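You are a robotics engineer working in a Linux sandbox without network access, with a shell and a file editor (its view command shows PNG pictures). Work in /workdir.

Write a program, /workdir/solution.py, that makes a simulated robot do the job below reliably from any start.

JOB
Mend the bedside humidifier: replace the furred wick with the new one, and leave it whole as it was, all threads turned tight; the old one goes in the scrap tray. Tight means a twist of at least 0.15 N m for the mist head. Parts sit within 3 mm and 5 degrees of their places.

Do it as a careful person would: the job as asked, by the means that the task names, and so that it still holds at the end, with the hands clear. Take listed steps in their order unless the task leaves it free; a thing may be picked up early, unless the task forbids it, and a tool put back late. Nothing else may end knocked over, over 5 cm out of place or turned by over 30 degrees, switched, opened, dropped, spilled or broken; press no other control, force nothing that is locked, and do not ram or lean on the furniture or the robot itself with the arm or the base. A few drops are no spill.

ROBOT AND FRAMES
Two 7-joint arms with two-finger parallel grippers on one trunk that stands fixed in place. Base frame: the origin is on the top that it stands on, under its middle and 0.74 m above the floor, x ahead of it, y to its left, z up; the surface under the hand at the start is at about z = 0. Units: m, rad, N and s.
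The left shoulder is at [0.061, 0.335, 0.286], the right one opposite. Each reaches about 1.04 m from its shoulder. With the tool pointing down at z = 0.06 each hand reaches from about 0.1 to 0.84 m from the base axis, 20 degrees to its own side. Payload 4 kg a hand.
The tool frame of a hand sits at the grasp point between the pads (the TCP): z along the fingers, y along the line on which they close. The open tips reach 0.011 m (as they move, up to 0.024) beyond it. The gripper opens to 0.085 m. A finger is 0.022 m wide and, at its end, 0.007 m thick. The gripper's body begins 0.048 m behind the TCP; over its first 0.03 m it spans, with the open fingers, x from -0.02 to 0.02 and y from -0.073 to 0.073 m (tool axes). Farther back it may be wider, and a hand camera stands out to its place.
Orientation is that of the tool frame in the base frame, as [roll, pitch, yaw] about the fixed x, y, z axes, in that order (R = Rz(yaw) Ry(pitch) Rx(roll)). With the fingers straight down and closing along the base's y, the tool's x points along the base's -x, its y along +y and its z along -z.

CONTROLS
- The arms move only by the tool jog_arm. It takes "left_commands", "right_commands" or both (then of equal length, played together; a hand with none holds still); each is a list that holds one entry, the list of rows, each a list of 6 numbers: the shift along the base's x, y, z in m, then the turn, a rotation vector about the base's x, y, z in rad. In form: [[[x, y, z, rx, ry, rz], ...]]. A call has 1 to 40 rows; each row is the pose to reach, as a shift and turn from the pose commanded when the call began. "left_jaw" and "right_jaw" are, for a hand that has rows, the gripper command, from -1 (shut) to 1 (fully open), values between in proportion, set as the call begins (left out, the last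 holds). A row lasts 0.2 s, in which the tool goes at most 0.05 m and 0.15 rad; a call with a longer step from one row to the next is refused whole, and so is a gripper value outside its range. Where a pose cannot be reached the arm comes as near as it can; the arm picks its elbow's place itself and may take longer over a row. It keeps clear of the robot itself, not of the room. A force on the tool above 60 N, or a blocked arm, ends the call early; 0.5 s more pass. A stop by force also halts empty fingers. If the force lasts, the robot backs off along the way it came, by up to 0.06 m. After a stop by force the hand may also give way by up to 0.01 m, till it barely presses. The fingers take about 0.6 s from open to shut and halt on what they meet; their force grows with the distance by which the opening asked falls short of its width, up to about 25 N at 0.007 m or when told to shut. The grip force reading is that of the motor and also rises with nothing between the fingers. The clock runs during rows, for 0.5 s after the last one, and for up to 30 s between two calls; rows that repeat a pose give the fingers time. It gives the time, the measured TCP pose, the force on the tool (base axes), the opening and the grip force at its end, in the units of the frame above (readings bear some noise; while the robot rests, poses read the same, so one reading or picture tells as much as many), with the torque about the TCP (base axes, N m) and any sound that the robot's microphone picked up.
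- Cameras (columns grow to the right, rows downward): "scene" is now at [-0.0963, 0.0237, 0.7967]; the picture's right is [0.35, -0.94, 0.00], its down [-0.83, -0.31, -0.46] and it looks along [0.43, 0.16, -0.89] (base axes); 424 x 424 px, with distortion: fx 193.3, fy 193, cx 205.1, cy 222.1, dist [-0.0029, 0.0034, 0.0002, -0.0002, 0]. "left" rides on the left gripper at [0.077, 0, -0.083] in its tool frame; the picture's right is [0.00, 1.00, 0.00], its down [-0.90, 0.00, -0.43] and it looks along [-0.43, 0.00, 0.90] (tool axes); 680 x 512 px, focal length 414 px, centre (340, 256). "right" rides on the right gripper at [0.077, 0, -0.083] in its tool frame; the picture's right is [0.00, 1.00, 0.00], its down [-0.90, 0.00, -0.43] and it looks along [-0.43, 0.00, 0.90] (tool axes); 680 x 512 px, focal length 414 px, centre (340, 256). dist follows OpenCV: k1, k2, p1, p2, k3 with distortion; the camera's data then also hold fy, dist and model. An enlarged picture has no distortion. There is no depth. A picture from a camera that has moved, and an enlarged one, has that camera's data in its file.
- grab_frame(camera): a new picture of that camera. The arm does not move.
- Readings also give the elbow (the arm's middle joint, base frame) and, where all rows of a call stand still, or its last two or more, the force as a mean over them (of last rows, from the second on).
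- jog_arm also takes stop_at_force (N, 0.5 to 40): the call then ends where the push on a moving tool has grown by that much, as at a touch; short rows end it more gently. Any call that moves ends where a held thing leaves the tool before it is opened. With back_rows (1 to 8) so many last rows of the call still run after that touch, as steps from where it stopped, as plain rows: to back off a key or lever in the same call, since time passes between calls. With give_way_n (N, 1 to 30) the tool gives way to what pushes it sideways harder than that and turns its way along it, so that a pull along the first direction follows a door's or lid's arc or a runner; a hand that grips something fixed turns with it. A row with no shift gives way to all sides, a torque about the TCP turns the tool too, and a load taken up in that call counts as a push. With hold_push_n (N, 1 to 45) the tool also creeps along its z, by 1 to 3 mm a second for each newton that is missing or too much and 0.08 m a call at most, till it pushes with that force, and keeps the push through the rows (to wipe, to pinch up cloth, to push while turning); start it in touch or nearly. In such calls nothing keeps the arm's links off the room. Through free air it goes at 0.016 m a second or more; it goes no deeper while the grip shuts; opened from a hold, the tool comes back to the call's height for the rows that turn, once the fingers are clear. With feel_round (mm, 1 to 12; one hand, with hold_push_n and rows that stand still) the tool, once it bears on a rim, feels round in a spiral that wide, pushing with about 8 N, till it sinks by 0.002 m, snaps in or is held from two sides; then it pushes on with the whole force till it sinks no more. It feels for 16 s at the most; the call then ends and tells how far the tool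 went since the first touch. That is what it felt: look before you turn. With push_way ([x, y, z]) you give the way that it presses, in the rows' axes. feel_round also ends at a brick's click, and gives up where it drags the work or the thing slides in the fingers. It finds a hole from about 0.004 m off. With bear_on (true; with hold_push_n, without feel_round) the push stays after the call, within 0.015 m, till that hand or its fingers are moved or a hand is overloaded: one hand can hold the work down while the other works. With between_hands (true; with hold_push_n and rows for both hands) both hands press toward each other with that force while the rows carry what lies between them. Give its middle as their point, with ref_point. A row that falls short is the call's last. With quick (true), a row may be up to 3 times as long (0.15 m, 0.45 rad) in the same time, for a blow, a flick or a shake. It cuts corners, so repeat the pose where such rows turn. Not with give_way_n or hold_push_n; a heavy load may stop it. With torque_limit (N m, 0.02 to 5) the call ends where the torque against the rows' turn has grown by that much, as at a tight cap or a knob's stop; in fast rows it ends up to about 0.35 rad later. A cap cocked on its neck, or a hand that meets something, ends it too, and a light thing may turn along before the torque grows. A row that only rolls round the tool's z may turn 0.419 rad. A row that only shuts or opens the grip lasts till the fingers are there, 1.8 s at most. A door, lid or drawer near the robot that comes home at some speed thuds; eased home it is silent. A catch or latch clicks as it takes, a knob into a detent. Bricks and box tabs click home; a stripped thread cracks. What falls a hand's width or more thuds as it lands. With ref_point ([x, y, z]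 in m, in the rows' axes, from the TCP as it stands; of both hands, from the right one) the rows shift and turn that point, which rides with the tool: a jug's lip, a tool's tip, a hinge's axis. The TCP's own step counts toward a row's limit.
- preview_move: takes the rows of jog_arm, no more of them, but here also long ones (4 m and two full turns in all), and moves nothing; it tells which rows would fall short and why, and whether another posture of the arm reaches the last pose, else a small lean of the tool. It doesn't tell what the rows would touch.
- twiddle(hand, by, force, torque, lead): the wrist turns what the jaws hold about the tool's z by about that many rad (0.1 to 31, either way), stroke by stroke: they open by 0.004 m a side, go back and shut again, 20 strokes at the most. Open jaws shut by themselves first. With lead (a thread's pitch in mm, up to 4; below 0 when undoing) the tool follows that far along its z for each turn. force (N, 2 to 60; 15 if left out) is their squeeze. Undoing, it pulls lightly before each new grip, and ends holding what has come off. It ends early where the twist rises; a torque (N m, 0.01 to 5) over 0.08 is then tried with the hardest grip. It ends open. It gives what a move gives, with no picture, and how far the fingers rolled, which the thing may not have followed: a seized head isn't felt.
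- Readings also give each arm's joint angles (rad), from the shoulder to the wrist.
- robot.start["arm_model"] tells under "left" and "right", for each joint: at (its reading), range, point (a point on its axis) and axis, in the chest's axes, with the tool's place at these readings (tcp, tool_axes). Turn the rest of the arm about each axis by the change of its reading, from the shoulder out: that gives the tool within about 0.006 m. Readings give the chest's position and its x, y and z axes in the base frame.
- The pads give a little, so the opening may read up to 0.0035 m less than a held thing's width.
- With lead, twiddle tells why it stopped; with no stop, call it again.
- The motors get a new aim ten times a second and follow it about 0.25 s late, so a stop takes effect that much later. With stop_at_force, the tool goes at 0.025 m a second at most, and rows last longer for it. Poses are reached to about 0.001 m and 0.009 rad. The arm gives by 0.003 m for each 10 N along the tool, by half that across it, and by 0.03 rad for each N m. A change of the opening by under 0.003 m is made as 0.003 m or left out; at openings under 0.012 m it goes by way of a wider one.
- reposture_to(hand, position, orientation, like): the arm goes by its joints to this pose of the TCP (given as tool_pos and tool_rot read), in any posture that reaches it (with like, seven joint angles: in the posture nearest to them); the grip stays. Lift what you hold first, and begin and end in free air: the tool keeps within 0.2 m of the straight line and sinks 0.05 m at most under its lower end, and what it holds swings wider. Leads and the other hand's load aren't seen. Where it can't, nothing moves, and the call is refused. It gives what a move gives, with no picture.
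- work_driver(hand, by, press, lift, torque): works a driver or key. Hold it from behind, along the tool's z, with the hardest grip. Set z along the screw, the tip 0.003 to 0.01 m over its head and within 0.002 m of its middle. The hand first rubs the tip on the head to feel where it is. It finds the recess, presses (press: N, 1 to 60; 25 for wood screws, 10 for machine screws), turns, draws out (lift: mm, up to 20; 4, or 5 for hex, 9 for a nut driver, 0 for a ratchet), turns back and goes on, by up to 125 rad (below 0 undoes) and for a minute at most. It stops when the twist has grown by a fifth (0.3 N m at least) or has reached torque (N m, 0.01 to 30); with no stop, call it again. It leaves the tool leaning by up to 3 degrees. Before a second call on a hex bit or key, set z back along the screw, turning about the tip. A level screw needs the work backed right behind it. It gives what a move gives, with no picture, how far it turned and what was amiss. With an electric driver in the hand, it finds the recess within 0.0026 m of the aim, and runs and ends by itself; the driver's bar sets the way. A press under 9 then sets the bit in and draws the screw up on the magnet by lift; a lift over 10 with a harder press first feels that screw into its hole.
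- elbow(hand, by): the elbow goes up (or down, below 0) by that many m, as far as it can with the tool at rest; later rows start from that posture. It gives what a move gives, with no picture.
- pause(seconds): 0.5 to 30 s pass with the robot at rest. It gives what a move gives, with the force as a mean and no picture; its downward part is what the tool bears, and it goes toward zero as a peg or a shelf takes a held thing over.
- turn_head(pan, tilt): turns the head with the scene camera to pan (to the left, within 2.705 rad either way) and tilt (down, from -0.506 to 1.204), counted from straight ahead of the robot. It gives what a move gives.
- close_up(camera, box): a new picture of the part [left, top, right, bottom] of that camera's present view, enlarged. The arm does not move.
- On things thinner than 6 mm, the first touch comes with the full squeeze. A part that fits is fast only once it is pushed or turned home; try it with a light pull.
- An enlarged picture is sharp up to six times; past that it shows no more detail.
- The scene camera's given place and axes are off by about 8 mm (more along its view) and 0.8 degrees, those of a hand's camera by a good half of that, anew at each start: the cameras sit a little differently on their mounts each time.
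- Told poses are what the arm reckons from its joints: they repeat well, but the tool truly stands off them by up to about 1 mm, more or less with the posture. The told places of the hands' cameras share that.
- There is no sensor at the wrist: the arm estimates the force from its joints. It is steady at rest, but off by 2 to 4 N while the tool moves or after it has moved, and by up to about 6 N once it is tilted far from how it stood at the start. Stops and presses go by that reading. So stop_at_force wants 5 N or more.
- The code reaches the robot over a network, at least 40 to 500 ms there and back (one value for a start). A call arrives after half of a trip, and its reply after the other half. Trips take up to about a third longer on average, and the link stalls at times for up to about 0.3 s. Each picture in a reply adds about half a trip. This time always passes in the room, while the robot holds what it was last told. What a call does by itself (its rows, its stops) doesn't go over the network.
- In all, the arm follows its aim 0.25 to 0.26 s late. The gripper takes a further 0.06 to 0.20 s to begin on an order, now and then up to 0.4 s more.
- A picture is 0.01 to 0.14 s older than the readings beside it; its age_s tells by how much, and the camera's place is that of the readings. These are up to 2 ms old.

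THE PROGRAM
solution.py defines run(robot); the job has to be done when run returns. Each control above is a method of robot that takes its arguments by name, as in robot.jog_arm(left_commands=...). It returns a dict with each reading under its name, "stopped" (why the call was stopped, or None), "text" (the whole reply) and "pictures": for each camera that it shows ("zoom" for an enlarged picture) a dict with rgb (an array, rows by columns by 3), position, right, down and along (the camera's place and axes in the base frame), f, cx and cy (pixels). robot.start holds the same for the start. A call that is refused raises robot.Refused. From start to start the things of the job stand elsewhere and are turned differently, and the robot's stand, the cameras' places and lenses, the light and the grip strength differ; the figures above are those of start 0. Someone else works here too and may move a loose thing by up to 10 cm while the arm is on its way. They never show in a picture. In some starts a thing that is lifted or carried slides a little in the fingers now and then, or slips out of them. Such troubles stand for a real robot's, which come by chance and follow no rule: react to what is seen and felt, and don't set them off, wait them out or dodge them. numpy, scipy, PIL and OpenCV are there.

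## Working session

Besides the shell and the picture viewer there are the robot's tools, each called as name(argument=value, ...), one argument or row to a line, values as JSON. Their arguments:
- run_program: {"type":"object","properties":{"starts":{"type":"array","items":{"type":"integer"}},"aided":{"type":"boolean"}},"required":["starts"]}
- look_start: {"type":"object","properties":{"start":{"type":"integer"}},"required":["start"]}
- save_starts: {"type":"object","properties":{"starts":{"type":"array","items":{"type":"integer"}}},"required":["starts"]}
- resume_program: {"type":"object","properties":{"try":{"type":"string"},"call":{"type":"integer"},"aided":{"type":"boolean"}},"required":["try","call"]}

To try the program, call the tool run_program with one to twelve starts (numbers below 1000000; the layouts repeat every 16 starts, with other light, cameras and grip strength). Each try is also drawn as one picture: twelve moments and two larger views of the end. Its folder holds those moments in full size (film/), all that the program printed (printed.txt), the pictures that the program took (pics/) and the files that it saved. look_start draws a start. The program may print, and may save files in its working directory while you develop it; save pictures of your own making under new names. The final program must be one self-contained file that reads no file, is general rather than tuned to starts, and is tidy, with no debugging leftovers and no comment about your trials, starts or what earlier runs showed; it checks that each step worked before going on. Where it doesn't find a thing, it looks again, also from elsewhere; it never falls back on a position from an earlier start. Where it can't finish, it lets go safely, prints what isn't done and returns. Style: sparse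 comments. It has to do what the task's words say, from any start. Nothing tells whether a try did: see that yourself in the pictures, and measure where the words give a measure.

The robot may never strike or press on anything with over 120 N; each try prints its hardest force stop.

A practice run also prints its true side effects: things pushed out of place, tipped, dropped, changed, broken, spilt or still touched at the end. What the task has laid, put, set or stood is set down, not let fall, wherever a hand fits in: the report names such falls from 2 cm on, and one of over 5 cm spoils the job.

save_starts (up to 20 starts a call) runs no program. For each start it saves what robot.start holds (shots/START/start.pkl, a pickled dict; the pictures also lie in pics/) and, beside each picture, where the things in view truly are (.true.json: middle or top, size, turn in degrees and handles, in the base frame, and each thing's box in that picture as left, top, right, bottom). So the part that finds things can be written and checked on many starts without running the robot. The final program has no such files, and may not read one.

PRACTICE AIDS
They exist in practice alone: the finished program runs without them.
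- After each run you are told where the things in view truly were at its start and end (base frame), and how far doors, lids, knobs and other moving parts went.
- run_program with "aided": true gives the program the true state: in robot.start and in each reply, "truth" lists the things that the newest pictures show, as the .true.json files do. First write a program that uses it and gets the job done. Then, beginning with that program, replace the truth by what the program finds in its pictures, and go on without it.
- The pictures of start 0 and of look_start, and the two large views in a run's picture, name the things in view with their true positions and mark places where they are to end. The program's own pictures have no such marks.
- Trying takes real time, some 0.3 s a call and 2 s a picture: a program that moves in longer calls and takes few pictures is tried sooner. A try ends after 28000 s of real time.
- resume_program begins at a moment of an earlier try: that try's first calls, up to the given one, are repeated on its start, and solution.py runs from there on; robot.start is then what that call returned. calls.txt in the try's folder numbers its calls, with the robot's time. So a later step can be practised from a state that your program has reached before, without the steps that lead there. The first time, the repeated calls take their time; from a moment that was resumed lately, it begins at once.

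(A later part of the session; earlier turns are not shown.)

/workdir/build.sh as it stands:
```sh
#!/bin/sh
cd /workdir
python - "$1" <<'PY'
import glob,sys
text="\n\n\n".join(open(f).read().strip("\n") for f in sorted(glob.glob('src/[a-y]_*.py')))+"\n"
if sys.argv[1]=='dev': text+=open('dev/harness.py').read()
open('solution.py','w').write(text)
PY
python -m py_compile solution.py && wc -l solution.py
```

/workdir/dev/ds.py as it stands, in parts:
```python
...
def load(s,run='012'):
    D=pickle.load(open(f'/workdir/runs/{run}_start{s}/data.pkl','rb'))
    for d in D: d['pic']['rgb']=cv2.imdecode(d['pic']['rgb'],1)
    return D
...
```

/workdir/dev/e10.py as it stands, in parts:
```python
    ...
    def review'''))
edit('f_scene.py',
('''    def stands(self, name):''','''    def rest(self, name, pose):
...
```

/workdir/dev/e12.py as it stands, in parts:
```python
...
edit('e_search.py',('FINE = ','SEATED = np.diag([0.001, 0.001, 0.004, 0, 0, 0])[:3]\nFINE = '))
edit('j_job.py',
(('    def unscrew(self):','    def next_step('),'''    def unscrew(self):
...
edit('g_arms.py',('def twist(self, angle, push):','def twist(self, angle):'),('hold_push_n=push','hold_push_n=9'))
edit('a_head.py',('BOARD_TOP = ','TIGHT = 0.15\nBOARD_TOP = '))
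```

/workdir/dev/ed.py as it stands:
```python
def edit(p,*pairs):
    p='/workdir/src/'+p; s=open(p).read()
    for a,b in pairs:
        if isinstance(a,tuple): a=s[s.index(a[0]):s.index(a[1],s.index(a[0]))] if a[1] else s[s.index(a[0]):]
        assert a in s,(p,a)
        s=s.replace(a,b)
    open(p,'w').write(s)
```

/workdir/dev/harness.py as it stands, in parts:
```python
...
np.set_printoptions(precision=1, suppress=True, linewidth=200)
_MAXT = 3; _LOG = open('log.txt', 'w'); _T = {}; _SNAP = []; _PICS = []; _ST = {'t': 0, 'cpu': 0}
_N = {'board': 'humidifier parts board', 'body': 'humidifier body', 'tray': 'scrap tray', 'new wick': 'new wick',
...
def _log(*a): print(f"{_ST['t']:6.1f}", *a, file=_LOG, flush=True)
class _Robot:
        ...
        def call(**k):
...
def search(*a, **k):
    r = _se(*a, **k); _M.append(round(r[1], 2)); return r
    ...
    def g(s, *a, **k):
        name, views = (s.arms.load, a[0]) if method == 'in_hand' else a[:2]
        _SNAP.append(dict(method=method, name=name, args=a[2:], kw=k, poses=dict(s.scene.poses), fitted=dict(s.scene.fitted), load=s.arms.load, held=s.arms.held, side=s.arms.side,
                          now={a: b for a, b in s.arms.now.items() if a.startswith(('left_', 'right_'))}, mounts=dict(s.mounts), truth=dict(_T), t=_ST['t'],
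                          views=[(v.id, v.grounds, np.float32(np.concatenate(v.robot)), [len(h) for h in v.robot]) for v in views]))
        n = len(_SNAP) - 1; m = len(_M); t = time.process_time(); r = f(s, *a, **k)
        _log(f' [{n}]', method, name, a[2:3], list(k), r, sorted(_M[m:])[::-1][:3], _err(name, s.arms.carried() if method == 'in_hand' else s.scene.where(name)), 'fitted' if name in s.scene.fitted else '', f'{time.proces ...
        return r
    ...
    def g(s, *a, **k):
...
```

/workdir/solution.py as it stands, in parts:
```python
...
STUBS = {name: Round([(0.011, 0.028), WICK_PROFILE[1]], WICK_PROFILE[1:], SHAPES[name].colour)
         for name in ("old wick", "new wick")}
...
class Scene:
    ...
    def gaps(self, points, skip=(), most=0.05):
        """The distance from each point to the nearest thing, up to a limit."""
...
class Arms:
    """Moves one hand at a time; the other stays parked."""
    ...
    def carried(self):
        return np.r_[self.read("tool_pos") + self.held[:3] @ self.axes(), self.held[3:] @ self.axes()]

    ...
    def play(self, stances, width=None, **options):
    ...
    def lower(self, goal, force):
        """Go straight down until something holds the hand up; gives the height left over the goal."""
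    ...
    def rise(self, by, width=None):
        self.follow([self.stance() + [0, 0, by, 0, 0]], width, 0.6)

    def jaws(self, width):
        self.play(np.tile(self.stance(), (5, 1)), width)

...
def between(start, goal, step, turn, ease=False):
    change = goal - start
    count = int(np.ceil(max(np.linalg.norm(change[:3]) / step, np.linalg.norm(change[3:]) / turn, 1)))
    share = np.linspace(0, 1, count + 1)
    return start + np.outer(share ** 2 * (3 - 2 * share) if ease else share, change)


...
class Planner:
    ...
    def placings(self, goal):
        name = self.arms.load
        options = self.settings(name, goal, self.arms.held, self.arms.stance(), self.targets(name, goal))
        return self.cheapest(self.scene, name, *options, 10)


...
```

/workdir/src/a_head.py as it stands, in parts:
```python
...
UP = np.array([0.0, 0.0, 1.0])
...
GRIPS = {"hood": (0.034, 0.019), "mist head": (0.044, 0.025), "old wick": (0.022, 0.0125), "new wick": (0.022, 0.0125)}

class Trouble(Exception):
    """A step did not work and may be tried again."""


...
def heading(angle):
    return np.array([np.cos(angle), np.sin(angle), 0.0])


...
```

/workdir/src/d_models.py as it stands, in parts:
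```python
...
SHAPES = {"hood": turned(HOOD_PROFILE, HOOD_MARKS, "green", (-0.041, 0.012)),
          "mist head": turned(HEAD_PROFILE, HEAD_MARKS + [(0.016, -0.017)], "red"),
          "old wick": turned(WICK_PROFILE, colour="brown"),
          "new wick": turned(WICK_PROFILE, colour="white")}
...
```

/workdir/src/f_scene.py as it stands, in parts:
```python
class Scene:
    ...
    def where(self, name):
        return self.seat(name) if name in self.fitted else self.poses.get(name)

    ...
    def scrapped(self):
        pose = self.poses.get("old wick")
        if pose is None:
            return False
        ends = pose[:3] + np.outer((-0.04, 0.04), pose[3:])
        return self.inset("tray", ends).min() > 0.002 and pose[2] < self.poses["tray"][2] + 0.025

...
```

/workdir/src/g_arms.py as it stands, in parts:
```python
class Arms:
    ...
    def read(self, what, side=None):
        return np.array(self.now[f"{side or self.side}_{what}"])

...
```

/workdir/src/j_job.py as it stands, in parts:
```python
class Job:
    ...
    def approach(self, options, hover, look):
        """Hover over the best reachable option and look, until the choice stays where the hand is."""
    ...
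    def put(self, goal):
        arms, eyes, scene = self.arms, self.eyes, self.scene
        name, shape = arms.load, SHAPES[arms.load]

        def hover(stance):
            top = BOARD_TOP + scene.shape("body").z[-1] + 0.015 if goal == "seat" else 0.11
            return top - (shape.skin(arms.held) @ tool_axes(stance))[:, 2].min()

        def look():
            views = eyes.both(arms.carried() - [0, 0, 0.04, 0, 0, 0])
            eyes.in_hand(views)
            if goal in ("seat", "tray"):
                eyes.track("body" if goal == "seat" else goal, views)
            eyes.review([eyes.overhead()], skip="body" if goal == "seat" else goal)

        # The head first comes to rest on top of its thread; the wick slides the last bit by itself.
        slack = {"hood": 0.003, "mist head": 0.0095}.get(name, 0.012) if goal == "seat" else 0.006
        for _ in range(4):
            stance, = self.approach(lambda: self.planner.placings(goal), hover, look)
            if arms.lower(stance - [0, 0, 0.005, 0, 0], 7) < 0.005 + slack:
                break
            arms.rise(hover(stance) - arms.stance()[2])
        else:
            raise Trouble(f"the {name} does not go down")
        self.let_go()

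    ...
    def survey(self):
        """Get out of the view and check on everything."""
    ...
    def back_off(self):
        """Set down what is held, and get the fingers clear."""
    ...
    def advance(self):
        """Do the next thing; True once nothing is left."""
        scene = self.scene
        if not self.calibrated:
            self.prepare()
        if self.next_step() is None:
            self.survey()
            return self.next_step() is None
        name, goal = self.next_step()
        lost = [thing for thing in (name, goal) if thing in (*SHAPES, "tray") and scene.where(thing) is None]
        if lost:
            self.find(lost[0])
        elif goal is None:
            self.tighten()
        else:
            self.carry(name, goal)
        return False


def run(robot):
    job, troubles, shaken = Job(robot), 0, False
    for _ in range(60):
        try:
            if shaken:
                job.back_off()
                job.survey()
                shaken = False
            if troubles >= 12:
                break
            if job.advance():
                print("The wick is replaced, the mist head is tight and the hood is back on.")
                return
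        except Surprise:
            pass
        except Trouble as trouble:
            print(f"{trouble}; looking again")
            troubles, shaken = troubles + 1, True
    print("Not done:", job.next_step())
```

View /workdir/v/a.png

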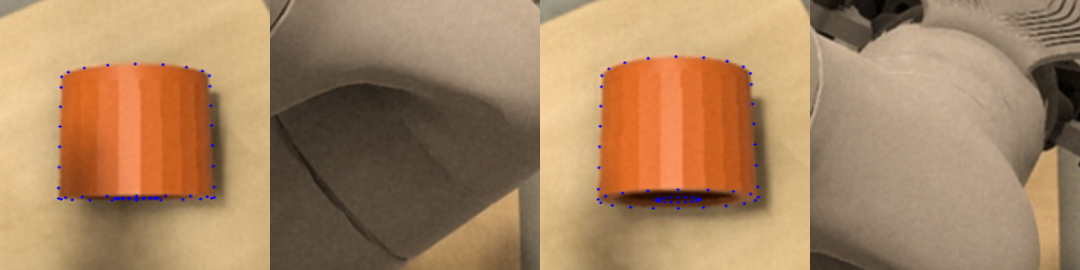

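```bash
cd /workdir/dev; cat > e13.py <<'E'
from ed import edit
edit('f_scene.py',('''        if pose is None:
            return False
        ends''','''        if pose is None or "tray" not in self.poses:
            return False
        ends'''))
edit('j_job.py',
('''        lost = [thing for thing in (name, goal) if thing in (*SHAPES, "tray") and scene.where(thing) is None]
''','''        lost = [thing for thing in (name, "tray", "new wick") if scene.where(thing) is None]
'''),
(('''        return False


def run''',None),'''        return False

    def give_up(self):
        scene = self.scene
        for step in (self.back_off, self.arms.park):
            try:
                step()
            except Trouble as trouble:
                print(trouble)
        done = {"put the old wick in the scrap tray": scene.scrapped(), "fit the new wick": "new wick" in scene.fitted,
                "screw the mist head tight": "mist head" in scene.fitted and self.thread == "tight",
                "put the hood on": "hood" in scene.fitted}
        print("Not done:", "; ".join(task for task in done if not done[task]) or "the last check")


def run(robot):
    job, troubles, shaken = Job(robot), 0, False
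    for _ in range(60):
        try:
            if shaken:
                job.back_off()
                job.survey()
                shaken = False
            if job.advance():
                print("The wick is replaced, the mist head is tight and the hood is back on.")
                return
        except Surprise:
            pass
        except Trouble as trouble:
            print(f"{trouble}; looking again")
            troubles, shaken = troubles + 1, True
            if troubles == 12:
                break
    job.give_up()
'''))
E
python e13.py; cd ..; sed -i 's/^_MAXT = 3/_MAXT = 5/' dev/harness.py; ./build.sh dev; cat > dev/sum.py <<'E'
import sys,glob,re
for d in sorted(glob.glob(f'/workdir/runs/{sys.argv[1]}_*')):
    L=open(d+'/log.txt').read().split('\n'); print('==',d.split('/')[-1],L[-2][:7])
    rest=None; P=[]; t=False
    for l in L:
        if 'TIGHTEN' in l: t=True; P=[]
        if t and 'REST' in l: rest=float(l.split()[3]); b0=float(l.split()[5])
        if t and 'PIECE' in l: w=l.split(); P.append((float(w[4]),(float(w[10])-rest+180)%360-180,(float(w[8])-b0+180)%360-180))
        if 'TWIST' in l and P:
            t=False; s=sum(p[0] for p in P[:6])/6; print('  slack %.2f'%s,' '.join('%.2f@%.0f'%(p[0]-s,p[1]) for p in P[6:]),'body',P[-1][2]); P=[]
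        m=re.search(r'MOVED (.*?) \[(.*)\]',l)
        if m and max(abs(float(x)) for x in m.group(2).split()[:3])>5: print(l[:110])
        m=re.search(r'\[(\d+)\] .*err \[(.*?)\]',l)
        if m and int(m.group(1))>2 and max(abs(float(x)) for x in m.group(2).split())>3.5 or ' False ' in l or 'TROUBLE' in l and 'put' not in l or 'REFUSED' in l or 'FIND' in l or 'Error' in l: print(l[:150])
E
```

```text
1590 solution.py
```

run_program(
  starts=[3,5,10,11,12,13,18,22],
  aided=true,
)

```text
start 3: the program ran to its end; ended at 529 s after 187 calls; force stops 0; side effects: none; picture: runs/017_start3/film.png
truly, at the start (base frame, m): humidifier body middle [0.264, 0.084, 0.056], turned -133.0 degrees; new wick middle [0.265, -0.169, 0.053], turned -66.0 degrees; humidifier hood middle [0.264, 0.084, 0.119], turned -133.0 degrees; scrap tray inside top [0.244, 0.24, 0.014], turned -85.0 degrees; humidifier leaflet middle [0.595, -0.007, 0.133], turned -89.0 degrees; humidifier parts board middle [0.3, 0.049, 0.016], turned -85.0 degrees; scrap tray middle [0.244, 0.24, 0.023], turned -85.0 degrees
truly, at the end (base frame, m): humidifier body middle [0.264, 0.083, 0.056], turned -133.0 degrees; humidifier hood middle [0.265, 0.083, 0.119], turned -132.0 degrees; mist head middle [0.264, 0.083, 0.105], turned 36.0 degrees; furred wick middle [0.243, 0.237, 0.025], turned -176.0 degrees; scrap tray inside top [0.244, 0.24, 0.014], turned -85.0 degrees
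The wick is replaced, the mist head is tight and the hood is back on.

start 5: the program ran to its end; ended at 521 s after 199 calls; force stops 0; side effects: none; picture: runs/017_start5/film.png
truly, at the start (base frame, m): humidifier body middle [0.271, -0.075, 0.056], turned -115.0 degrees; new wick middle [0.206, -0.204, 0.053], turned 43.0 degrees; humidifier hood middle [0.271, -0.075, 0.119], turned -115.0 degrees; mist head middle [0.271, -0.075, 0.105], turned -115.0 degrees; scrap tray inside top [0.299, 0.159, 0.014], turned -97.0 degrees; scrap tray middle [0.299, 0.159, 0.023], turned -97.0 degrees; humidifier parts board middle [0.314, -0.039, 0.016], turned -97.0 degrees; humidifier leaflet middle [0.624, 0.029, 0.133], turned -88.0 degrees
truly, at the end (base frame, m): humidifier body middle [0.272, -0.075, 0.056], turned -116.0 degrees; humidifier hood middle [0.272, -0.075, 0.119], turned -114.0 degrees; mist head middle [0.272, -0.075, 0.105], turned -135.0 degrees; furred wick middle [0.297, 0.156, 0.025], turned 141.0 degrees; scrap tray inside top [0.299, 0.159, 0.014], turned -97.0 degrees
the fingers missed the mist head; looking again
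The wick is replaced, the mist head is tight and the hood is back on.

start 10: the program ran to its end; ended at 543 s after 180 calls; force stops 0; side effects: none; picture: runs/017_start10/film.png
truly, at the start (base frame, m): humidifier body middle [0.326, -0.048, 0.056], turned -142.0 degrees; new wick middle [0.222, -0.173, 0.053], turned 104.0 degrees; humidifier hood middle [0.326, -0.048, 0.119], turned -142.0 degrees; mist head middle [0.326, -0.048, 0.105], turned -142.0 degrees; scrap tray inside top [0.311, 0.124, 0.014], turned -97.0 degrees; scrap tray middle [0.311, 0.124, 0.023], turned -97.0 degrees; humidifier parts board middle [0.329, -0.075, 0.016], turned -97.0 degrees; humidifier leaflet middle [0.645, -0.062, 0.133], turned -92.0 degrees
truly, at the end (base frame, m): humidifier body middle [0.327, -0.048, 0.056], turned -155.0 degrees; humidifier hood middle [0.328, -0.048, 0.119], turned -142.0 degrees; mist head middle [0.327, -0.048, 0.105], turned 55.0 degrees; furred wick middle [0.304, 0.125, 0.025], turned -24.0 degrees; scrap tray inside top [0.311, 0.124, 0.014], turned -97.0 degrees
The wick is replaced, the mist head is tight and the hood is back on.

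start 11: the program ran to its end; ended at 547 s after 184 calls; force stops 0; side effects: none; picture: runs/017_start11/film.png
truly, at the start (base frame, m): humidifier body middle [0.246, -0.086, 0.056], turned -63.0 degrees; new wick middle [0.261, 0.06, 0.053], turned -172.0 degrees; humidifier hood middle [0.246, -0.086, 0.119], turned -63.0 degrees; scrap tray inside top [0.233, 0.16, 0.014], turned -88.0 degrees; humidifier leaflet middle [0.585, -0.191, 0.133], turned -90.0 degrees; scrap tray middle [0.233, 0.16, 0.023], turned -88.0 degrees; humidifier parts board middle [0.278, -0.034, 0.016], turned -88.0 degrees
truly, at the end (base frame, m): humidifier body middle [0.248, -0.085, 0.056], turned -66.0 degrees; humidifier hood middle [0.248, -0.085, 0.119], turned -63.0 degrees; mist head middle [0.248, -0.085, 0.105], turned 86.0 degrees; furred wick middle [0.219, 0.171, 0.025], turned 26.0 degrees; scrap tray inside top [0.233, 0.16, 0.014], turned -88.0 degrees
The wick is replaced, the mist head is tight and the hood is back on.

start 12: the program ran to its end; ended at 512 s after 193 calls; force stops 0; side effects: none; picture: runs/017_start12/film.png
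truly, at the start (base frame, m): humidifier body middle [0.277, 0.015, 0.056], turned -137.0 degrees; new wick middle [0.286, -0.094, 0.053], turned -15.0 degrees; humidifier hood middle [0.277, 0.015, 0.119], turned -137.0 degrees; scrap tray inside top [0.239, 0.172, 0.014], turned -90.0 degrees; humidifier leaflet middle [0.585, -0.033, 0.133], turned -83.0 degrees; humidifier parts board middle [0.281, -0.023, 0.016], turned -90.0 degrees; scrap tray middle [0.239, 0.172, 0.023], turned -90.0 degrees
truly, at the end (base frame, m): humidifier body middle [0.277, 0.015, 0.056], turned -139.0 degrees; humidifier hood middle [0.277, 0.016, 0.119], turned -137.0 degrees; mist head middle [0.277, 0.015, 0.105], turned 17.0 degrees; furred wick middle [0.227, 0.183, 0.025], turned -148.0 degrees; scrap tray inside top [0.239, 0.172, 0.014], turned -90.0 degrees
The wick is replaced, the mist head is tight and the hood is back on.

start 13: the program ran to its end; ended at 467 s after 180 calls; force stops 0; side effects: none; picture: runs/017_start13/film.png
truly, at the start (base frame, m): humidifier body middle [0.266, -0.04, 0.056], turned -102.0 degrees; new wick middle [0.236, -0.237, 0.053], turned 21.0 degrees; humidifier hood middle [0.266, -0.04, 0.119], turned -102.0 degrees; scrap tray inside top [0.266, 0.186, 0.014], turned -95.0 degrees; scrap tray middle [0.266, 0.186, 0.023], turned -95.0 degrees; humidifier leaflet middle [0.601, -0.18, 0.133], turned -91.0 degrees; humidifier parts board middle [0.29, -0.011, 0.016], turned -95.0 degrees
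truly, at the end (base frame, m): humidifier body middle [0.267, -0.04, 0.056], turned -113.0 degrees; humidifier hood middle [0.267, -0.04, 0.119], turned -103.0 degrees; mist head middle [0.267, -0.04, 0.105], turned 76.0 degrees; furred wick middle [0.263, 0.185, 0.025], turned -22.0 degrees; scrap tray inside top [0.266, 0.186, 0.014], turned -95.0 degrees
The wick is replaced, the mist head is tight and the hood is back on.

start 18: the program ran to its end; ended at 545 s after 240 calls; force stops 0; side effects: none; picture: runs/017_start18/film.png
truly, at the start (base frame, m): humidifier body middle [0.385, -0.058, 0.056], turned -70.0 degrees; new wick middle [0.159, -0.233, 0.011], turned 88.0 degrees; humidifier hood middle [0.385, -0.058, 0.119], turned -70.0 degrees; scrap tray inside top [0.334, 0.12, 0.014], turned -91.0 degrees; scrap tray middle [0.334, 0.12, 0.023], turned -91.0 degrees; humidifier leaflet middle [0.651, -0.106, 0.133], turned -90.0 degrees; humidifier parts board middle [0.369, -0.076, 0.016], turned -91.0 degrees
truly, at the end (base frame, m): humidifier body middle [0.386, -0.058, 0.056], turned -74.0 degrees; humidifier hood middle [0.387, -0.058, 0.119], turned -69.0 degrees; mist head middle [0.386, -0.058, 0.105], turned 117.0 degrees; furred wick middle [0.334, 0.117, 0.025], turned 155.0 degrees; scrap tray inside top [0.334, 0.12, 0.014], turned -91.0 degrees
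The wick is replaced, the mist head is tight and the hood is back on.

start 22: the program ran to its end; ended at 543 s after 182 calls; force stops 0; side effects: none; picture: runs/017_start22/film.png
truly, at the start (base frame, m): humidifier body middle [0.398, -0.04, 0.056], turned -86.0 degrees; new wick middle [0.209, -0.073, 0.053], turned 70.0 degrees; humidifier hood middle [0.398, -0.04, 0.119], turned -86.0 degrees; mist head middle [0.398, -0.04, 0.105], turned -86.0 degrees; scrap tray inside top [0.251, 0.069, 0.014], turned 61.0 degrees; humidifier parts board middle [0.339, 0.005, 0.016], turned -96.0 degrees; scrap tray middle [0.251, 0.069, 0.023], turned 61.0 degrees; humidifier leaflet middle [0.637, -0.07, 0.133], turned -91.0 degrees
truly, at the end (base frame, m): humidifier body middle [0.399, -0.041, 0.056], turned -89.0 degrees; humidifier hood middle [0.4, -0.041, 0.119], turned -86.0 degrees; mist head middle [0.399, -0.041, 0.105], turned 87.0 degrees; furred wick middle [0.251, 0.077, 0.025], turned -171.0 degrees; scrap tray inside top [0.251, 0.069, 0.014], turned 61.0 degrees
The wick is replaced, the mist head is tight and the hood is back on.
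```

```bash
cd /workdir; python dev/sum.py 017; grep -B12 "TROUBLE carry" runs/017_start5/log.txt | cut -c1-170
```

```text
== 017_start10  542.5 
  slack -0.03 0.26@7 0.33@12 0.62@13 0.59@14 body -13.0
== 017_start11  546.8 
  slack -0.16 0.50@9 0.39@11 0.46@12 0.26@12 body -3.0
== 017_start12  512.0 
  slack 0.05 0.47@7 0.21@8 0.35@8 0.50@11 body -3.0
== 017_start13  467.0 
  slack -0.06 0.24@7 0.46@13 0.27@13 0.16@15 body -11.0
== 017_start18  544.8 
  slack 0.03 0.32@8 0.25@9 0.38@11 0.36@13 body -4.0
== 017_start22  542.0 
  slack 0.19 0.40@11 0.31@13 0.28@14 0.61@14 body -2.0
== 017_start3  528.0 
  54.1  [3] track tray () [] True [0.95] err [-3.6 -2.5]  0.0s
 251.2  [11] track body () [] False [0.39, 0.39] err [-0.8 -0.6]  0.4s
  slack -0.03 0.14@8 0.60@12 0.28@12 0.24@12 body -1.0
== 017_start5  521.0 
 318.3 TROUBLE carry the fingers missed the mist head
  slack -0.19 0.39@7 0.25@7 0.40@10 0.48@13 body -1.0
 304.4   #111 jog_ l 4 {} [270.6 -75.  178.1] F [ 0.3 -1.7 -1. ] Tz -0.36 w 0.0407 g 0.1   
 304.4  [20] track body () [] True [0.59] err [-0.1  0.1]  0.1s
 304.4  [19] sight new wick () [] True [0.59, 0.42] err [-0.1  0.1  0. ] tilt 0/0 fitted 0.2s
 304.4 CARRY mist head seat left
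 304.4  grasps mist head seat left 6 1.16 az/pitch [-69.8   0. ] held [ 0.   0.  13.8] 0.3s
 304.4  grasps mist head seat left 6 1.16 az/pitch [-69.8   0. ] held [ 0.   0.  13.8] 0.4s
 308.2   #115 jog_ l 9 {left_jaw: 1.0} [ 394.5 -119.8  134.4] F [-0.1 -2.7 -2.2] Tz -0.12 w 0.0847 g 0.1   
 308.2  [21] sight mist head () [] True [0.78] err [-0.1  0.5  0. ] tilt 0/0  0.2s
 308.2  grasps mist head seat left 6 1.13 az/pitch [-69.9   0. ] held [ 0.   0.  13.8] 0.3s
 311.1   #120 jog_ l 5 {left_jaw: 0.46} [ 394.5 -119.8  134.8] F [-0.4 -1.4 -1.8] Tz -0.13 w 0.062 g 0.2   
 316.7   #121 jog_ l 25 {stop_at_force: 9} [ 393.9 -119.7   40.2] F [ 0.9 -1.7 -0.2] Tz 0.07 w 0.062 g 0.0   
 318.3   #122 jog_ l 5 {left_jaw: -1.0} [ 393.3 -119.8   40.6] F [ 0.5 -1.  -1.5] Tz -0.02 w 0.0 g 16.0   
 318.3 TROUBLE carry the fingers missed the mist head
```

```bash
cd /workdir; grep -A14 "TROUBLE carry" runs/017_start5/log.txt | cut -c1-170; python - <<'E'
import pickle
S=pickle.load(open('/workdir/runs/017_start5/snap.pkl','rb'))[0]
for i in range(20,27): print(i,S[i]['t'],S[i]['name'],S[i]['truth']['mist head'])
E
```

```text
 318.3 TROUBLE carry the fingers missed the mist head
 318.3 BACK_OFF left
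 321.1   #123 jog_ l 11 {} [ 393.4 -119.9  210.4] F [ 0.7 -2.2 -0.6] Tz -0.34 w 0.0 g 15.5   
 321.1 SURVEY left
 328.3   #125 jog_ l 32 {left_jaw: 1.0} [300.3 560.2 399.8] F [ 0.8 -1.8 -0.8] Tz -0.17 w 0.0851 g 0.1   
 328.3  [22] track body () [] True [0.72] err [ 0.2 -0.2]  0.0s
 328.3  [24] track body () [] True [0.72] err [ 0.2 -0.2]  0.0s
 328.3  [23] sight new wick () ['wide'] True [0.72, 0.47] err [ 0.2 -0.2  0. ] tilt 0/0 fitted 0.0s
 328.3  [25] sight mist head (True,) [] True [0.82, 0.79, 0.72] err [-0.4  0.2  0. ] tilt 0/0  0.5s
 328.3 CARRY mist head seat left
 328.3  grasps mist head seat left 12 1.44 az/pitch [-46.4   0. ] held [ 0.   0.  13.8] 0.8s
 328.3  grasps mist head seat left 12 1.44 az/pitch [-46.4   0. ] held [ 0.   0.  13.8] 0.8s
 338.0   #128 jog_ l 33 {left_jaw: 1.0} [381.4 -88.9 135.1] F [-0.2 -1.5 -0.3] Tz -0.02 w 0.0851 g 0.1   
 338.0  [26] sight mist head () [] True [0.84] err [-0.3 -0.1  0. ] tilt 0/0  0.2s
 338.0  grasps mist head seat left 12 1.26 az/pitch [-46.5   0. ] held [ 0.   0.  13.8] 0.8s
20 304.4 body {'name': 'mist head', 'centre': [0.394, -0.12, 0.027], 'size': [0.044, 0.044, 0.034], 'yaw': -115.0, 'tilt': 0, 'foot_top_z': [0.01, 0.044]}
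21 308.2 mist head {'name': 'mist head', 'centre': [0.394, -0.12, 0.027], 'size': [0.044, 0.044, 0.034], 'yaw': -115.0, 'tilt': 0, 'foot_top_z': [0.01, 0.044]}
22 328.3 body {'name': 'mist head', 'centre': [0.382, -0.089, 0.027], 'size': [0.044, 0.044, 0.034], 'yaw': -120.0, 'tilt': 0, 'foot_top_z': [0.01, 0.044]}
23 328.3 new wick {'name': 'mist head', 'centre': [0.382, -0.089, 0.027], 'size': [0.044, 0.044, 0.034], 'yaw': -120.0, 'tilt': 0, 'foot_top_z': [0.01, 0.044]}
24 328.3 body {'name': 'mist head', 'centre': [0.382, -0.089, 0.027], 'size': [0.044, 0.044, 0.034], 'yaw': -120.0, 'tilt': 0, 'foot_top_z': [0.01, 0.044]}
25 328.3 mist head {'name': 'mist head', 'centre': [0.382, -0.089, 0.027], 'size': [0.044, 0.044, 0.034], 'yaw': -120.0, 'tilt': 0, 'foot_top_z': [0.01, 0.044]}
26 338.0 mist head {'name': 'mist head', 'centre': [0.382, -0.089, 0.027], 'size': [0.044, 0.044, 0.034], 'yaw': -120.0, 'tilt': 0, 'foot_top_z': [0.01, 0.044]}
```

View /workdir/runs/017_start5/film.png

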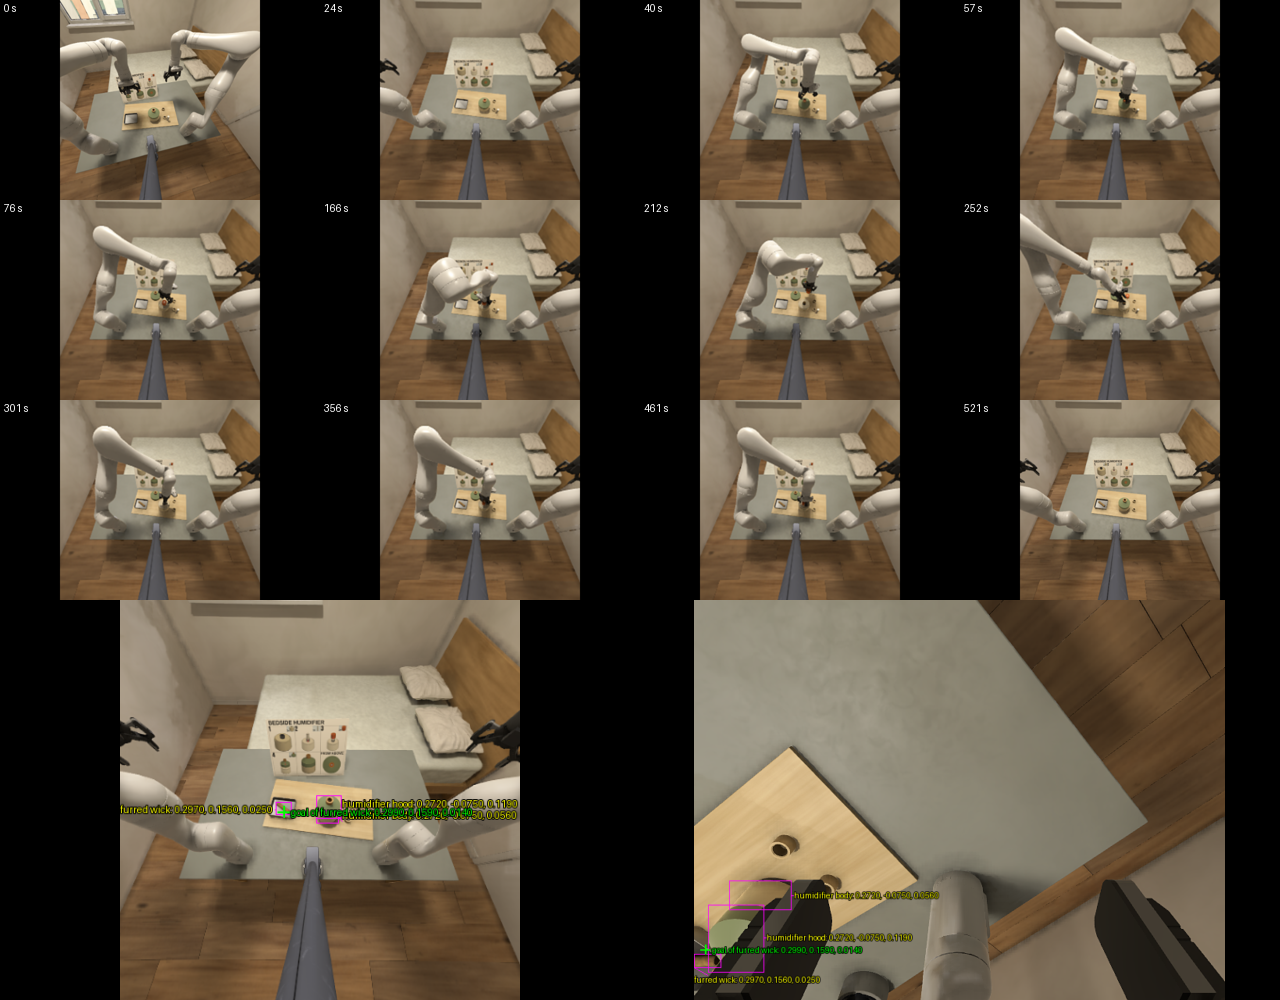

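```bash
cd /workdir/dev; cat > e14.py <<'E'
from ed import edit
edit('j_job.py',
(('        # The head first comes to rest','                break\n            arms.rise(hover'),'''        low, high = TOUCHES[name] if goal == "seat" else (-0.01, 0.006)
        for _ in range(4):
            stance, = self.approach(lambda: self.planner.placings(goal), hover, look)
            if low < arms.lower(stance - [0, 0, 0.007, 0, 0], 7) - 0.007 < high:
'''),
('does not go down','does not come to rest where it should'))
edit('a_head.py',('''

class Trouble''','''
# Between which heights over its seat a part first bears on the body; the head rests on top of its thread.
TOUCHES = {"hood": (-0.004, 0.003), "mist head": (0.0025, 0.0095), "new wick": (-0.005, 0.012)}


class Trouble'''))
E
python e14.py; cd ..; sed -i 's/^$/&/' src/a_head.py; python - <<'E'
s=open('/workdir/src/a_head.py').read()
s=s.replace('}\n\n# Between','}\n# Between'); open('/workdir/src/a_head.py','w').write(s)
E
sed -n 14,24p src/a_head.py | cut -c1-100
cat > dev/inject.py <<'E'
# ---- fault injection ----
_STEPS = [('hood', 'aside'), ('mist head', 'aside'), ('old wick', 'tray'), ('new wick', 'seat'), ('mist head', 'seat'), ('hood', 'seat')]
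_I = {}
_ji = Job.__init__
def _jinit(s, robot):
    _ji(s, robot); g = _I['g'] = np.random.default_rng(int(robot.start['pictures']['scene']['f'] * 1e4) + _SALT)
    _I['slip'] = [_STEPS[i] for i in g.choice(6, _NSLIP, replace=False, p=[.12, .14, .24, .24, .14, .12])]
    _I['move'] = [(_STEPS[i % 6], i // 6) for i in g.choice(12, _NMOVE, replace=False)]
    _log('PLAN', _I['slip'], _I['move'])
Job.__init__ = _jinit
_ca = Job.carry
def _carry(s, name, goal):
    _I['step'] = name, goal
    try: return _ca(s, name, goal)
    finally: _I['step'] = None
Job.carry = _carry
_ap = Job.approach
def _approach(s, options, hover, look):
    key = _I.get('step'), int(bool(s.arms.load))
    if key in _I['move']:
        _I['move'].remove(key); (name, goal), held = key; sc = s.scene; g = _I['g']
        thing = {'seat': 'body', 'tray': 'tray'}.get(goal) if held else 'body' if name in sc.fitted else name
        if thing:
            for _ in range(50):
                shift = heading(g.uniform(0, 6.3)) * g.uniform(0.03, 0.1); pose = sc.poses[thing] + np.r_[shift, 0, 0, 0]
                if sc.gaps(pose[None, :3] * [1, 1, 0] + 0.03 * UP, ('table', 'board', thing), 0.2)[0] > (0.02 if thing in STUBS else 0.06): break
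            sc.poses[thing] = pose; _log('INJECT move', thing, 1000 * shift)
            if g.random() < 0.7: look = lambda: None
    return _ap(s, options, hover, look)
Job.approach = _approach
_fo = Arms.follow
def _follow(s, path, width=None, pace=1.0):
    if s.load and _I.get('step') in _I['slip']:
        _I['slip'].remove(_I['step'])
        rows = np.concatenate([between(a, b, 0.03, 0.095, ease=True)[1:] for a, b in zip([s.stance(), *path], path)])
        n = int(_I['g'].integers(1, max(len(rows) - 2, 2))); s.play(rows[:n]); _log('INJECT slip', s.load, 1000 * s.carried()[:3])
        s.call('jog_arm', **s.rows(rows[n:n + 3]), **{s.side + '_jaw': (GRIPS[s.load][0] + 0.02) / 0.0425 - 1})
        s.jaws(0)
    return _fo(s, path, width, pace)
Arms.follow = _follow
_SALT, _NSLIP, _NMOVE, _MAXT = 0, 2, 2, 9
E
sed -i "s|^if sys.argv\[1\]=='dev'.*|if sys.argv[1] in ('dev','inj'): text+=open('dev/harness.py').read()\nif sys.argv[1]=='inj': text+=open('dev/inject.py').read()|" build.sh; sed -i "s/or 'FIND' in l/or 'FIND' in l or 'INJECT' in l/" dev/sum.py; ./build.sh inj; cp solution.py /tmp/s.py; python -c "import runpy; runpy.run_path('/tmp/s.py')" && rm -f log.txt
```

```text
TRAY_FLOOR = 0.004
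# Width between the pads, and how far down from the part's top the fingers reach.
GRIPS = {"hood": (0.034, 0.019), "mist head": (0.044, 0.025), "old wick": (0.022, 0.0125), "new wick
# Between which heights over its seat a part first bears on the body; the head rests on top of its t
TOUCHES = {"hood": (-0.004, 0.003), "mist head": (0.0025, 0.0095), "new wick": (-0.005, 0.012)}


class Trouble(Exception):
    """A step did not work and may be tried again."""


1632 solution.py
```

run_program(
  starts=[16,17,19,20,23,25,26,30],
  aided=true,
)

```text
start 16: the program ran to its end; ended at 504 s after 315 calls; force stops 0; side effects: none; picture: runs/018_start16/film.png
truly, at the start (base frame, m): humidifier body middle [0.338, 0.161, 0.056], turned -131.0 degrees; new wick middle [0.106, 0.075, 0.053], turned -115.0 degrees; humidifier hood middle [0.338, 0.161, 0.119], turned -131.0 degrees; mist head middle [0.338, 0.161, 0.105], turned -131.0 degrees; scrap tray inside top [0.399, 0.382, 0.014], turned -122.0 degrees; humidifier leaflet middle [0.618, 0.001, 0.133], turned -135.0 degrees; humidifier parts board middle [0.33, 0.196, 0.016], turned -122.0 degrees; scrap tray middle [0.399, 0.382, 0.023], turned -122.0 degrees
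truly, at the end (base frame, m): humidifier body middle [0.338, 0.161, 0.056], turned -131.0 degrees; new wick middle [0.337, 0.16, 0.075], turned -115.0 degrees; humidifier hood middle [0.446, 0.23, 0.051], turned -134.0 degrees; mist head middle [0.365, 0.046, 0.027], turned 44.0 degrees; furred wick middle [0.4, 0.384, 0.025], turned 140.0 degrees; scrap tray inside top [0.399, 0.382, 0.014], turned -122.0 degrees; humidifier parts board middle [0.33, 0.196, 0.016], turned -122.0 degrees; humidifier leaflet middle [0.618, 0.001, 0.133], turned -135.0 degrees; scrap tray middle [0.399, 0.382, 0.023], turned -122.0 degrees
the hood slipped out; looking again
the old wick slipped out; looking again
there is no way to get there; looking again
there is no way to get there; looking again
there is no way to get there; looking again
there is no way to get there; looking again
there is no way to get there; looking again
there is no way to get there; looking again
there is no way to get there; looking again
there is no way to get there; looking again
le "solution.py", line 1561, in g
    if _ST['cpu'] > _MAXT: raise RuntimeError('too many troubles')
                           ^^^^^^^^^^^^^^^^^^^^^^^^^^^^^^^^^^^^^^^
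RuntimeError: too many troubles

start 17: the program ran to its end; ended at 597 s after 203 calls; force stops 0; side effects: none; picture: runs/018_start17/film.png
truly, at the start (base frame, m): humidifier body middle [0.27, -0.085, 0.056], turned -90.0 degrees; new wick middle [0.307, -0.203, 0.053], turned -109.0 degrees; humidifier hood middle [0.27, -0.085, 0.119], turned -90.0 degrees; mist head middle [0.27, -0.085, 0.105], turned -90.0 degrees; scrap tray inside top [0.296, 0.147, 0.014], turned -93.0 degrees; scrap tray middle [0.296, 0.147, 0.023], turned -93.0 degrees; humidifier parts board middle [0.325, -0.05, 0.016], turned -93.0 degrees; humidifier leaflet middle [0.626, -0.248, 0.133], turned -85.0 degrees
truly, at the end (base frame, m): humidifier body middle [0.271, -0.085, 0.056], turned -104.0 degrees; new wick middle [0.306, -0.201, 0.053], turned -114.0 degrees; humidifier hood middle [0.272, -0.085, 0.119], turned -90.0 degrees; mist head middle [0.271, -0.085, 0.105], turned -52.0 degrees; furred wick middle [0.313, 0.146, 0.025], turned 178.0 degrees; scrap tray inside top [0.296, 0.147, 0.014], turned -93.0 degrees
the mist head slipped out; looking again
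the fingers missed the old wick; looking again
the new wick slipped out; looking again
The wick is replaced, the mist head is tight and the hood is back on.

start 19: the program ran to its end; ended at 93 s after 49 calls; force stops 0; side effects: none; picture: runs/018_start19/film.png
truly, at the start (base frame, m): humidifier body middle [0.264, 0.084, 0.056], turned -133.0 degrees; new wick middle [0.265, -0.169, 0.053], turned -66.0 degrees; humidifier hood middle [0.264, 0.084, 0.119], turned -133.0 degrees; scrap tray inside top [0.244, 0.24, 0.014], turned -85.0 degrees; humidifier leaflet middle [0.595, -0.007, 0.133], turned -89.0 degrees; humidifier parts board middle [0.3, 0.049, 0.016], turned -85.0 degrees; scrap tray middle [0.244, 0.24, 0.023], turned -85.0 degrees
truly, at the end (base frame, m): humidifier body middle [0.264, 0.084, 0.056], turned -133.0 degrees; new wick middle [0.265, -0.169, 0.053], turned -66.0 degrees; humidifier hood middle [0.425, -0.057, 0.048], turned -136.0 degrees; mist head middle [0.264, 0.084, 0.105], turned -132.0 degrees; scrap tray inside top [0.244, 0.24, 0.014], turned -85.0 degrees
the hood slipped out; looking again
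there is no way to get there; looking again
there is no way to get there; looking again
there is no way to get there; looking again
there is no way to get there; looking again
there is no way to get there; looking again
there is no way to get there; looking again
there is no way to get there; looking again
there is no way to get there; looking again
there is no way to get there; looking again
le "solution.py", line 1561, in g
    if _ST['cpu'] > _MAXT: raise RuntimeError('too many troubles')
                           ^^^^^^^^^^^^^^^^^^^^^^^^^^^^^^^^^^^^^^^
RuntimeError: too many troubles

start 20: the program ran to its end; ended at 683 s after 245 calls; force stops 0; side effects: none; picture: runs/018_start20/film.png
truly, at the start (base frame, m): humidifier body middle [0.265, 0.038, 0.056], turned -105.0 degrees; new wick middle [0.301, -0.167, 0.053], turned -101.0 degrees; humidifier hood middle [0.265, 0.038, 0.119], turned -105.0 degrees; mist head middle [0.265, 0.038, 0.105], turned -105.0 degrees; scrap tray inside top [0.283, 0.202, 0.014], turned -93.0 degrees; humidifier leaflet middle [0.614, -0.063, 0.133], turned -94.0 degrees; scrap tray middle [0.283, 0.202, 0.023], turned -93.0 degrees; humidifier parts board middle [0.311, 0.005, 0.016], turned -93.0 degrees
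truly, at the end (base frame, m): humidifier body middle [0.265, 0.036, 0.056], turned -133.0 degrees; new wick middle [0.301, -0.167, 0.053], turned -101.0 degrees; humidifier hood middle [0.265, 0.036, 0.119], turned -104.0 degrees; mist head middle [0.265, 0.036, 0.105], turned 83.0 degrees; furred wick middle [0.283, 0.202, 0.025], turned -13.0 degrees; scrap tray inside top [0.283, 0.202, 0.014], turned -93.0 degrees
the mist head slipped out; looking again
the fingers missed the new wick; looking again
something is in the way to the mist head; looking again
The wick is replaced, the mist head is tight and the hood is back on.

start 23: the program ran to its end; ended at 82 s after 48 calls; force stops 0; side effects: none; picture: runs/018_start23/film.png
truly, at the start (base frame, m): humidifier body middle [0.324, 0.031, 0.056], turned -97.0 degrees; new wick middle [0.302, -0.162, 0.053], turned -7.0 degrees; humidifier hood middle [0.324, 0.031, 0.119], turned -97.0 degrees; scrap tray inside top [0.245, 0.227, 0.014], turned -80.0 degrees; humidifier leaflet middle [0.63, -0.095, 0.133], turned -89.0 degrees; scrap tray middle [0.245, 0.227, 0.023], turned -80.0 degrees; humidifier parts board middle [0.317, 0.041, 0.016], turned -80.0 degrees
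truly, at the end (base frame, m): humidifier body middle [0.324, 0.031, 0.056], turned -97.0 degrees; new wick middle [0.302, -0.162, 0.053], turned -7.0 degrees; humidifier hood middle [0.427, 0.341, 0.038], turned -122.0 degrees; mist head middle [0.324, 0.031, 0.105], turned -97.0 degrees; scrap tray inside top [0.245, 0.227, 0.014], turned -80.0 degrees
the hood slipped out; looking again
there is no way to get there; looking again
there is no way to get there; looking again
there is no way to get there; looking again
there is no way to get there; looking again
there is no way to get there; looking again
there is no way to get there; looking again
there is no way to get there; looking again
there is no way to get there; looking again
there is no way to get there; looking again
le "solution.py", line 1561, in g
    if _ST['cpu'] > _MAXT: raise RuntimeError('too many troubles')
                           ^^^^^^^^^^^^^^^^^^^^^^^^^^^^^^^^^^^^^^^
RuntimeError: too many troubles

start 25: the program ran to its end; ended at 362 s after 204 calls; force stops 0; side effects: hm furred was dropped, not set down; picture: runs/018_start25/film.png
truly, at the start (base frame, m): humidifier body middle [0.386, -0.011, 0.056], turned -46.0 degrees; new wick middle [0.235, -0.166, 0.053], turned 150.0 degrees; humidifier hood middle [0.386, -0.011, 0.119], turned -46.0 degrees; mist head middle [0.386, -0.011, 0.105], turned -46.0 degrees; scrap tray inside top [0.302, 0.159, 0.014], turned -91.0 degrees; humidifier leaflet middle [0.636, -0.092, 0.133], turned -90.0 degrees; humidifier parts board middle [0.338, -0.036, 0.016], turned -91.0 degrees; scrap tray middle [0.302, 0.159, 0.023], turned -91.0 degrees
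truly, at the end (base frame, m): humidifier body middle [0.386, -0.012, 0.056], turned -46.0 degrees; new wick middle [0.235, -0.166, 0.053], turned 150.0 degrees; humidifier hood middle [0.26, 0.014, 0.051], turned -52.0 degrees; mist head middle [0.421, 0.111, 0.027], turned -127.0 degrees; furred wick middle [0.292, 0.19, 0.025], turned -59.0 degrees; scrap tray inside top [0.302, 0.159, 0.014], turned -91.0 degrees
the hood slipped out; looking again
the old wick slipped out; looking again
there is no way to get there; looking again
there is no way to get there; looking again
there is no way to get there; looking again
there is no way to get there; looking again
there is no way to get there; looking again
there is no way to get there; looking again
there is no way to get there; looking again
there is no way to get there; looking again
le "solution.py", line 1561, in g
    if _ST['cpu'] > _MAXT: raise RuntimeError('too many troubles')
                           ^^^^^^^^^^^^^^^^^^^^^^^^^^^^^^^^^^^^^^^
RuntimeError: too many troubles

start 26: the program ran to its end; ended at 645 s after 225 calls; force stops 0; side effects: hm furred was dropped, not set down; picture: runs/018_start26/film.png
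truly, at the start (base frame, m): humidifier body middle [0.326, -0.048, 0.056], turned -142.0 degrees; new wick middle [0.222, -0.173, 0.053], turned 104.0 degrees; humidifier hood middle [0.326, -0.048, 0.119], turned -142.0 degrees; scrap tray inside top [0.311, 0.124, 0.014], turned -97.0 degrees; scrap tray middle [0.311, 0.124, 0.023], turned -97.0 degrees; humidifier leaflet middle [0.645, -0.062, 0.133], turned -92.0 degrees; humidifier parts board middle [0.329, -0.075, 0.016], turned -97.0 degrees
truly, at the end (base frame, m): humidifier body middle [0.326, -0.049, 0.056], turned -142.0 degrees; new wick middle [0.326, -0.049, 0.075], turned 101.0 degrees; humidifier hood middle [0.391, -0.153, 0.051], turned -142.0 degrees; mist head middle [0.439, 0.106, 0.027], turned 102.0 degrees; furred wick middle [0.311, 0.122, 0.025], turned -101.0 degrees; scrap tray inside top [0.311, 0.124, 0.014], turned -97.0 degrees; scrap tray middle [0.311, 0.124, 0.023], turned -97.0 degrees; humidifier parts board middle [0.329, -0.075, 0.016], turned -97.0 degrees; humidifier leaflet middle [0.645, -0.062, 0.133], turned -92.0 degrees
the old wick slipped out; looking again
the old wick is not where it was; looking again
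the old wick is not where it was; looking again
the old wick is not where it was; looking again
the old wick is not where it was; looking again
the old wick is not where it was; looking again
the old wick is not where it was; looking again
things do not stay where they are; looking again
there is no way to get there; setting down on the spot
the fingers missed the mist head; looking again
the mist head slipped out; looking again
le "solution.py", line 1561, in g
    if _ST['cpu'] > _MAXT: raise RuntimeError('too many troubles')
                           ^^^^^^^^^^^^^^^^^^^^^^^^^^^^^^^^^^^^^^^
RuntimeError: too many troubles

start 30: the program ran to its end; ended at 627 s after 259 calls; force stops 0; side effects: none; picture: runs/018_start30/film.png
truly, at the start (base frame, m): humidifier body middle [0.565, 0.108, 0.056], turned -142.0 degrees; new wick middle [0.43, 0.099, 0.053], turned 1.0 degrees; humidifier hood middle [0.565, 0.108, 0.119], turned -142.0 degrees; scrap tray inside top [0.801, 0.147, 0.014], turned -179.0 degrees; humidifier leaflet middle [0.535, -0.266, 0.133], turned 173.0 degrees
truly, at the end (base frame, m): humidifier body middle [0.567, 0.108, 0.056], turned 0.0 degrees; humidifier hood middle [0.568, 0.109, 0.119], turned -143.0 degrees; mist head middle [0.567, 0.108, 0.105], turned 145.0 degrees; furred wick middle [0.803, 0.148, 0.025], turned -91.0 degrees; scrap tray inside top [0.804, 0.147, 0.014], turned -180.0 degrees
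the mist head slipped out; looking again
the fingers missed the old wick; looking again
the mist head slipped out; looking again
The wick is replaced, the mist head is tight and the hood is back on.
```

```bash
cd /workdir; f(){ grep -v "placings\|  #" runs/018_start$1/log.txt | awk "/$2/{f=1} f" | head -$3 | cut -c1-150; echo; }; f 17 "CARRY new wick" 20; f 20 "CARRY new wick" 14;  f 19 "INJECT slip" 14; f 23 "INJECT slip" 12
```

```text
 353.0 CARRY new wick seat left
 353.0  grasps new wick seat left 6 0.78 az/pitch [-77.5   0. ] held [ 0.   0.  53.3] 1.1s
 353.0  grasps new wick seat left 6 0.78 az/pitch [-77.5   0. ] held [ 0.   0.  53.3] 1.1s
 360.4  [22] sight new wick () [] True [0.62] err [1.5 0.3 0. ] tilt 0/0  0.3s
 360.4  grasps new wick seat left 6 0.75 az/pitch [-77.3   0. ] held [ 0.   0.  53.3] 1.2s
 371.7 PUT seat left
 373.0 INJECT slip new wick [ 308.7 -202.6   68.9]
 376.1 TROUBLE put the new wick slipped out
 376.1 TROUBLE carry the new wick slipped out
 376.1 BACK_OFF left
 376.1 SURVEY left
 384.2  [23] track body () [] True [0.84] err [ 2.2 -0.4]  0.0s
 384.2 FIND new wick left
 384.2  [25] track body () [] True [0.84] err [ 2.2 -0.3]  0.0s
 384.2  [24] sight new wick () ['wide'] True [0.84, 0.41] err [-33.8 115.7  22. ] tilt 0/0 fitted 0.1s
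 384.2 CARRY mist head seat left
 384.2  grasps mist head seat left 8 1.39 az/pitch [-32.1   0. ] held [ 0.   0.  13.8] 0.7s
 384.2  grasps mist head seat left 8 1.39 az/pitch [-32.1   0. ] held [ 0.   0.  13.8] 0.7s
 394.3  [26] sight mist head () [] True [0.89] err [1.  0.6 0. ] tilt 0/0  0.2s
 394.3  grasps mist head seat left 8 1.26 az/pitch [-31.8   0. ] held [ 0.   0.  13.8] 0.6s

 432.9 CARRY new wick seat left
 432.9  grasps new wick seat left 6 1.14 az/pitch [-43.8   0. ] held [ 0.   0.  53.3] 1.1s
 432.9 INJECT move new wick [ 68.3 -15.4   0. ]
 432.9  grasps new wick seat left 6 1.20 az/pitch [-43.8   0. ] held [ 0.   0.  53.3] 0.9s
 442.2  grasps new wick seat left 6 0.99 az/pitch [-43.7   0. ] held [ 0.   0.  53.3] 0.9s
 451.5 TROUBLE carry the fingers missed the new wick
 451.5 BACK_OFF left
 453.8 SURVEY left
 461.6  [24] track body () [] True [0.87] err [-0.  -0.8]  0.0s
 461.6  [26] track body () [] True [0.87] err [-0.  -0.8]  0.0s
 461.6  [25] sight new wick (True,) [] True [0.87, 0.43] err [-36.  205.2  22. ] tilt 0/0 fitted 0.1s
 461.6 CARRY mist head seat left
 461.6  grasps mist head seat left 6 1.45 az/pitch [-32.   0.] held [ 0.   0.  13.8] 0.4s
 461.6 INJECT move mist head [ -3.3 -44.4   0. ]

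  73.3 INJECT slip hood [305.8  56.6 181.4]
  77.2 TROUBLE put the hood slipped out
  77.2 TROUBLE carry the hood slipped out
  77.2 BACK_OFF right
  77.2 SURVEY right
  84.0  [5] track body () [] True [0.75] err [-0.1 -0.1]  0.0s
  84.0 FIND hood right
  84.0  [6] sight hood () ['wide'] True [0.76, 0.64, 0.48] err [ 0.9 -3.3  0.8] tilt 126/127  1.6s
  84.0 CARRY hood aside right
  84.0  grasps hood aside right 0  0.1s
  84.0  grasps hood aside left 0  0.0s
  84.0  grasps hood aside right 0  0.1s
  84.0 TROUBLE carry there is no way to get there
  84.0 BACK_OFF right

  64.7 INJECT slip hood [359.6 109.7 180.7]
  67.5 TROUBLE put the hood slipped out
  67.5 TROUBLE carry the hood slipped out
  67.5 BACK_OFF right
  67.5 SURVEY right
  67.5   MOVED humidifier hood [3. 2. 0. 2. 0.]
  74.9  [5] track body () [] True [0.64] err [-0.  -0.1]  0.0s
  74.9 FIND hood right
  74.9  [6] sight hood () ['wide'] True [0.66, 0.63, 0.37] err [-1.  -1.2  0.8] tilt 126/127  1.6s
  74.9 CARRY hood aside right
  74.9  grasps hood aside right 0  0.2s
  74.9  grasps hood aside left 0  0.1s
```

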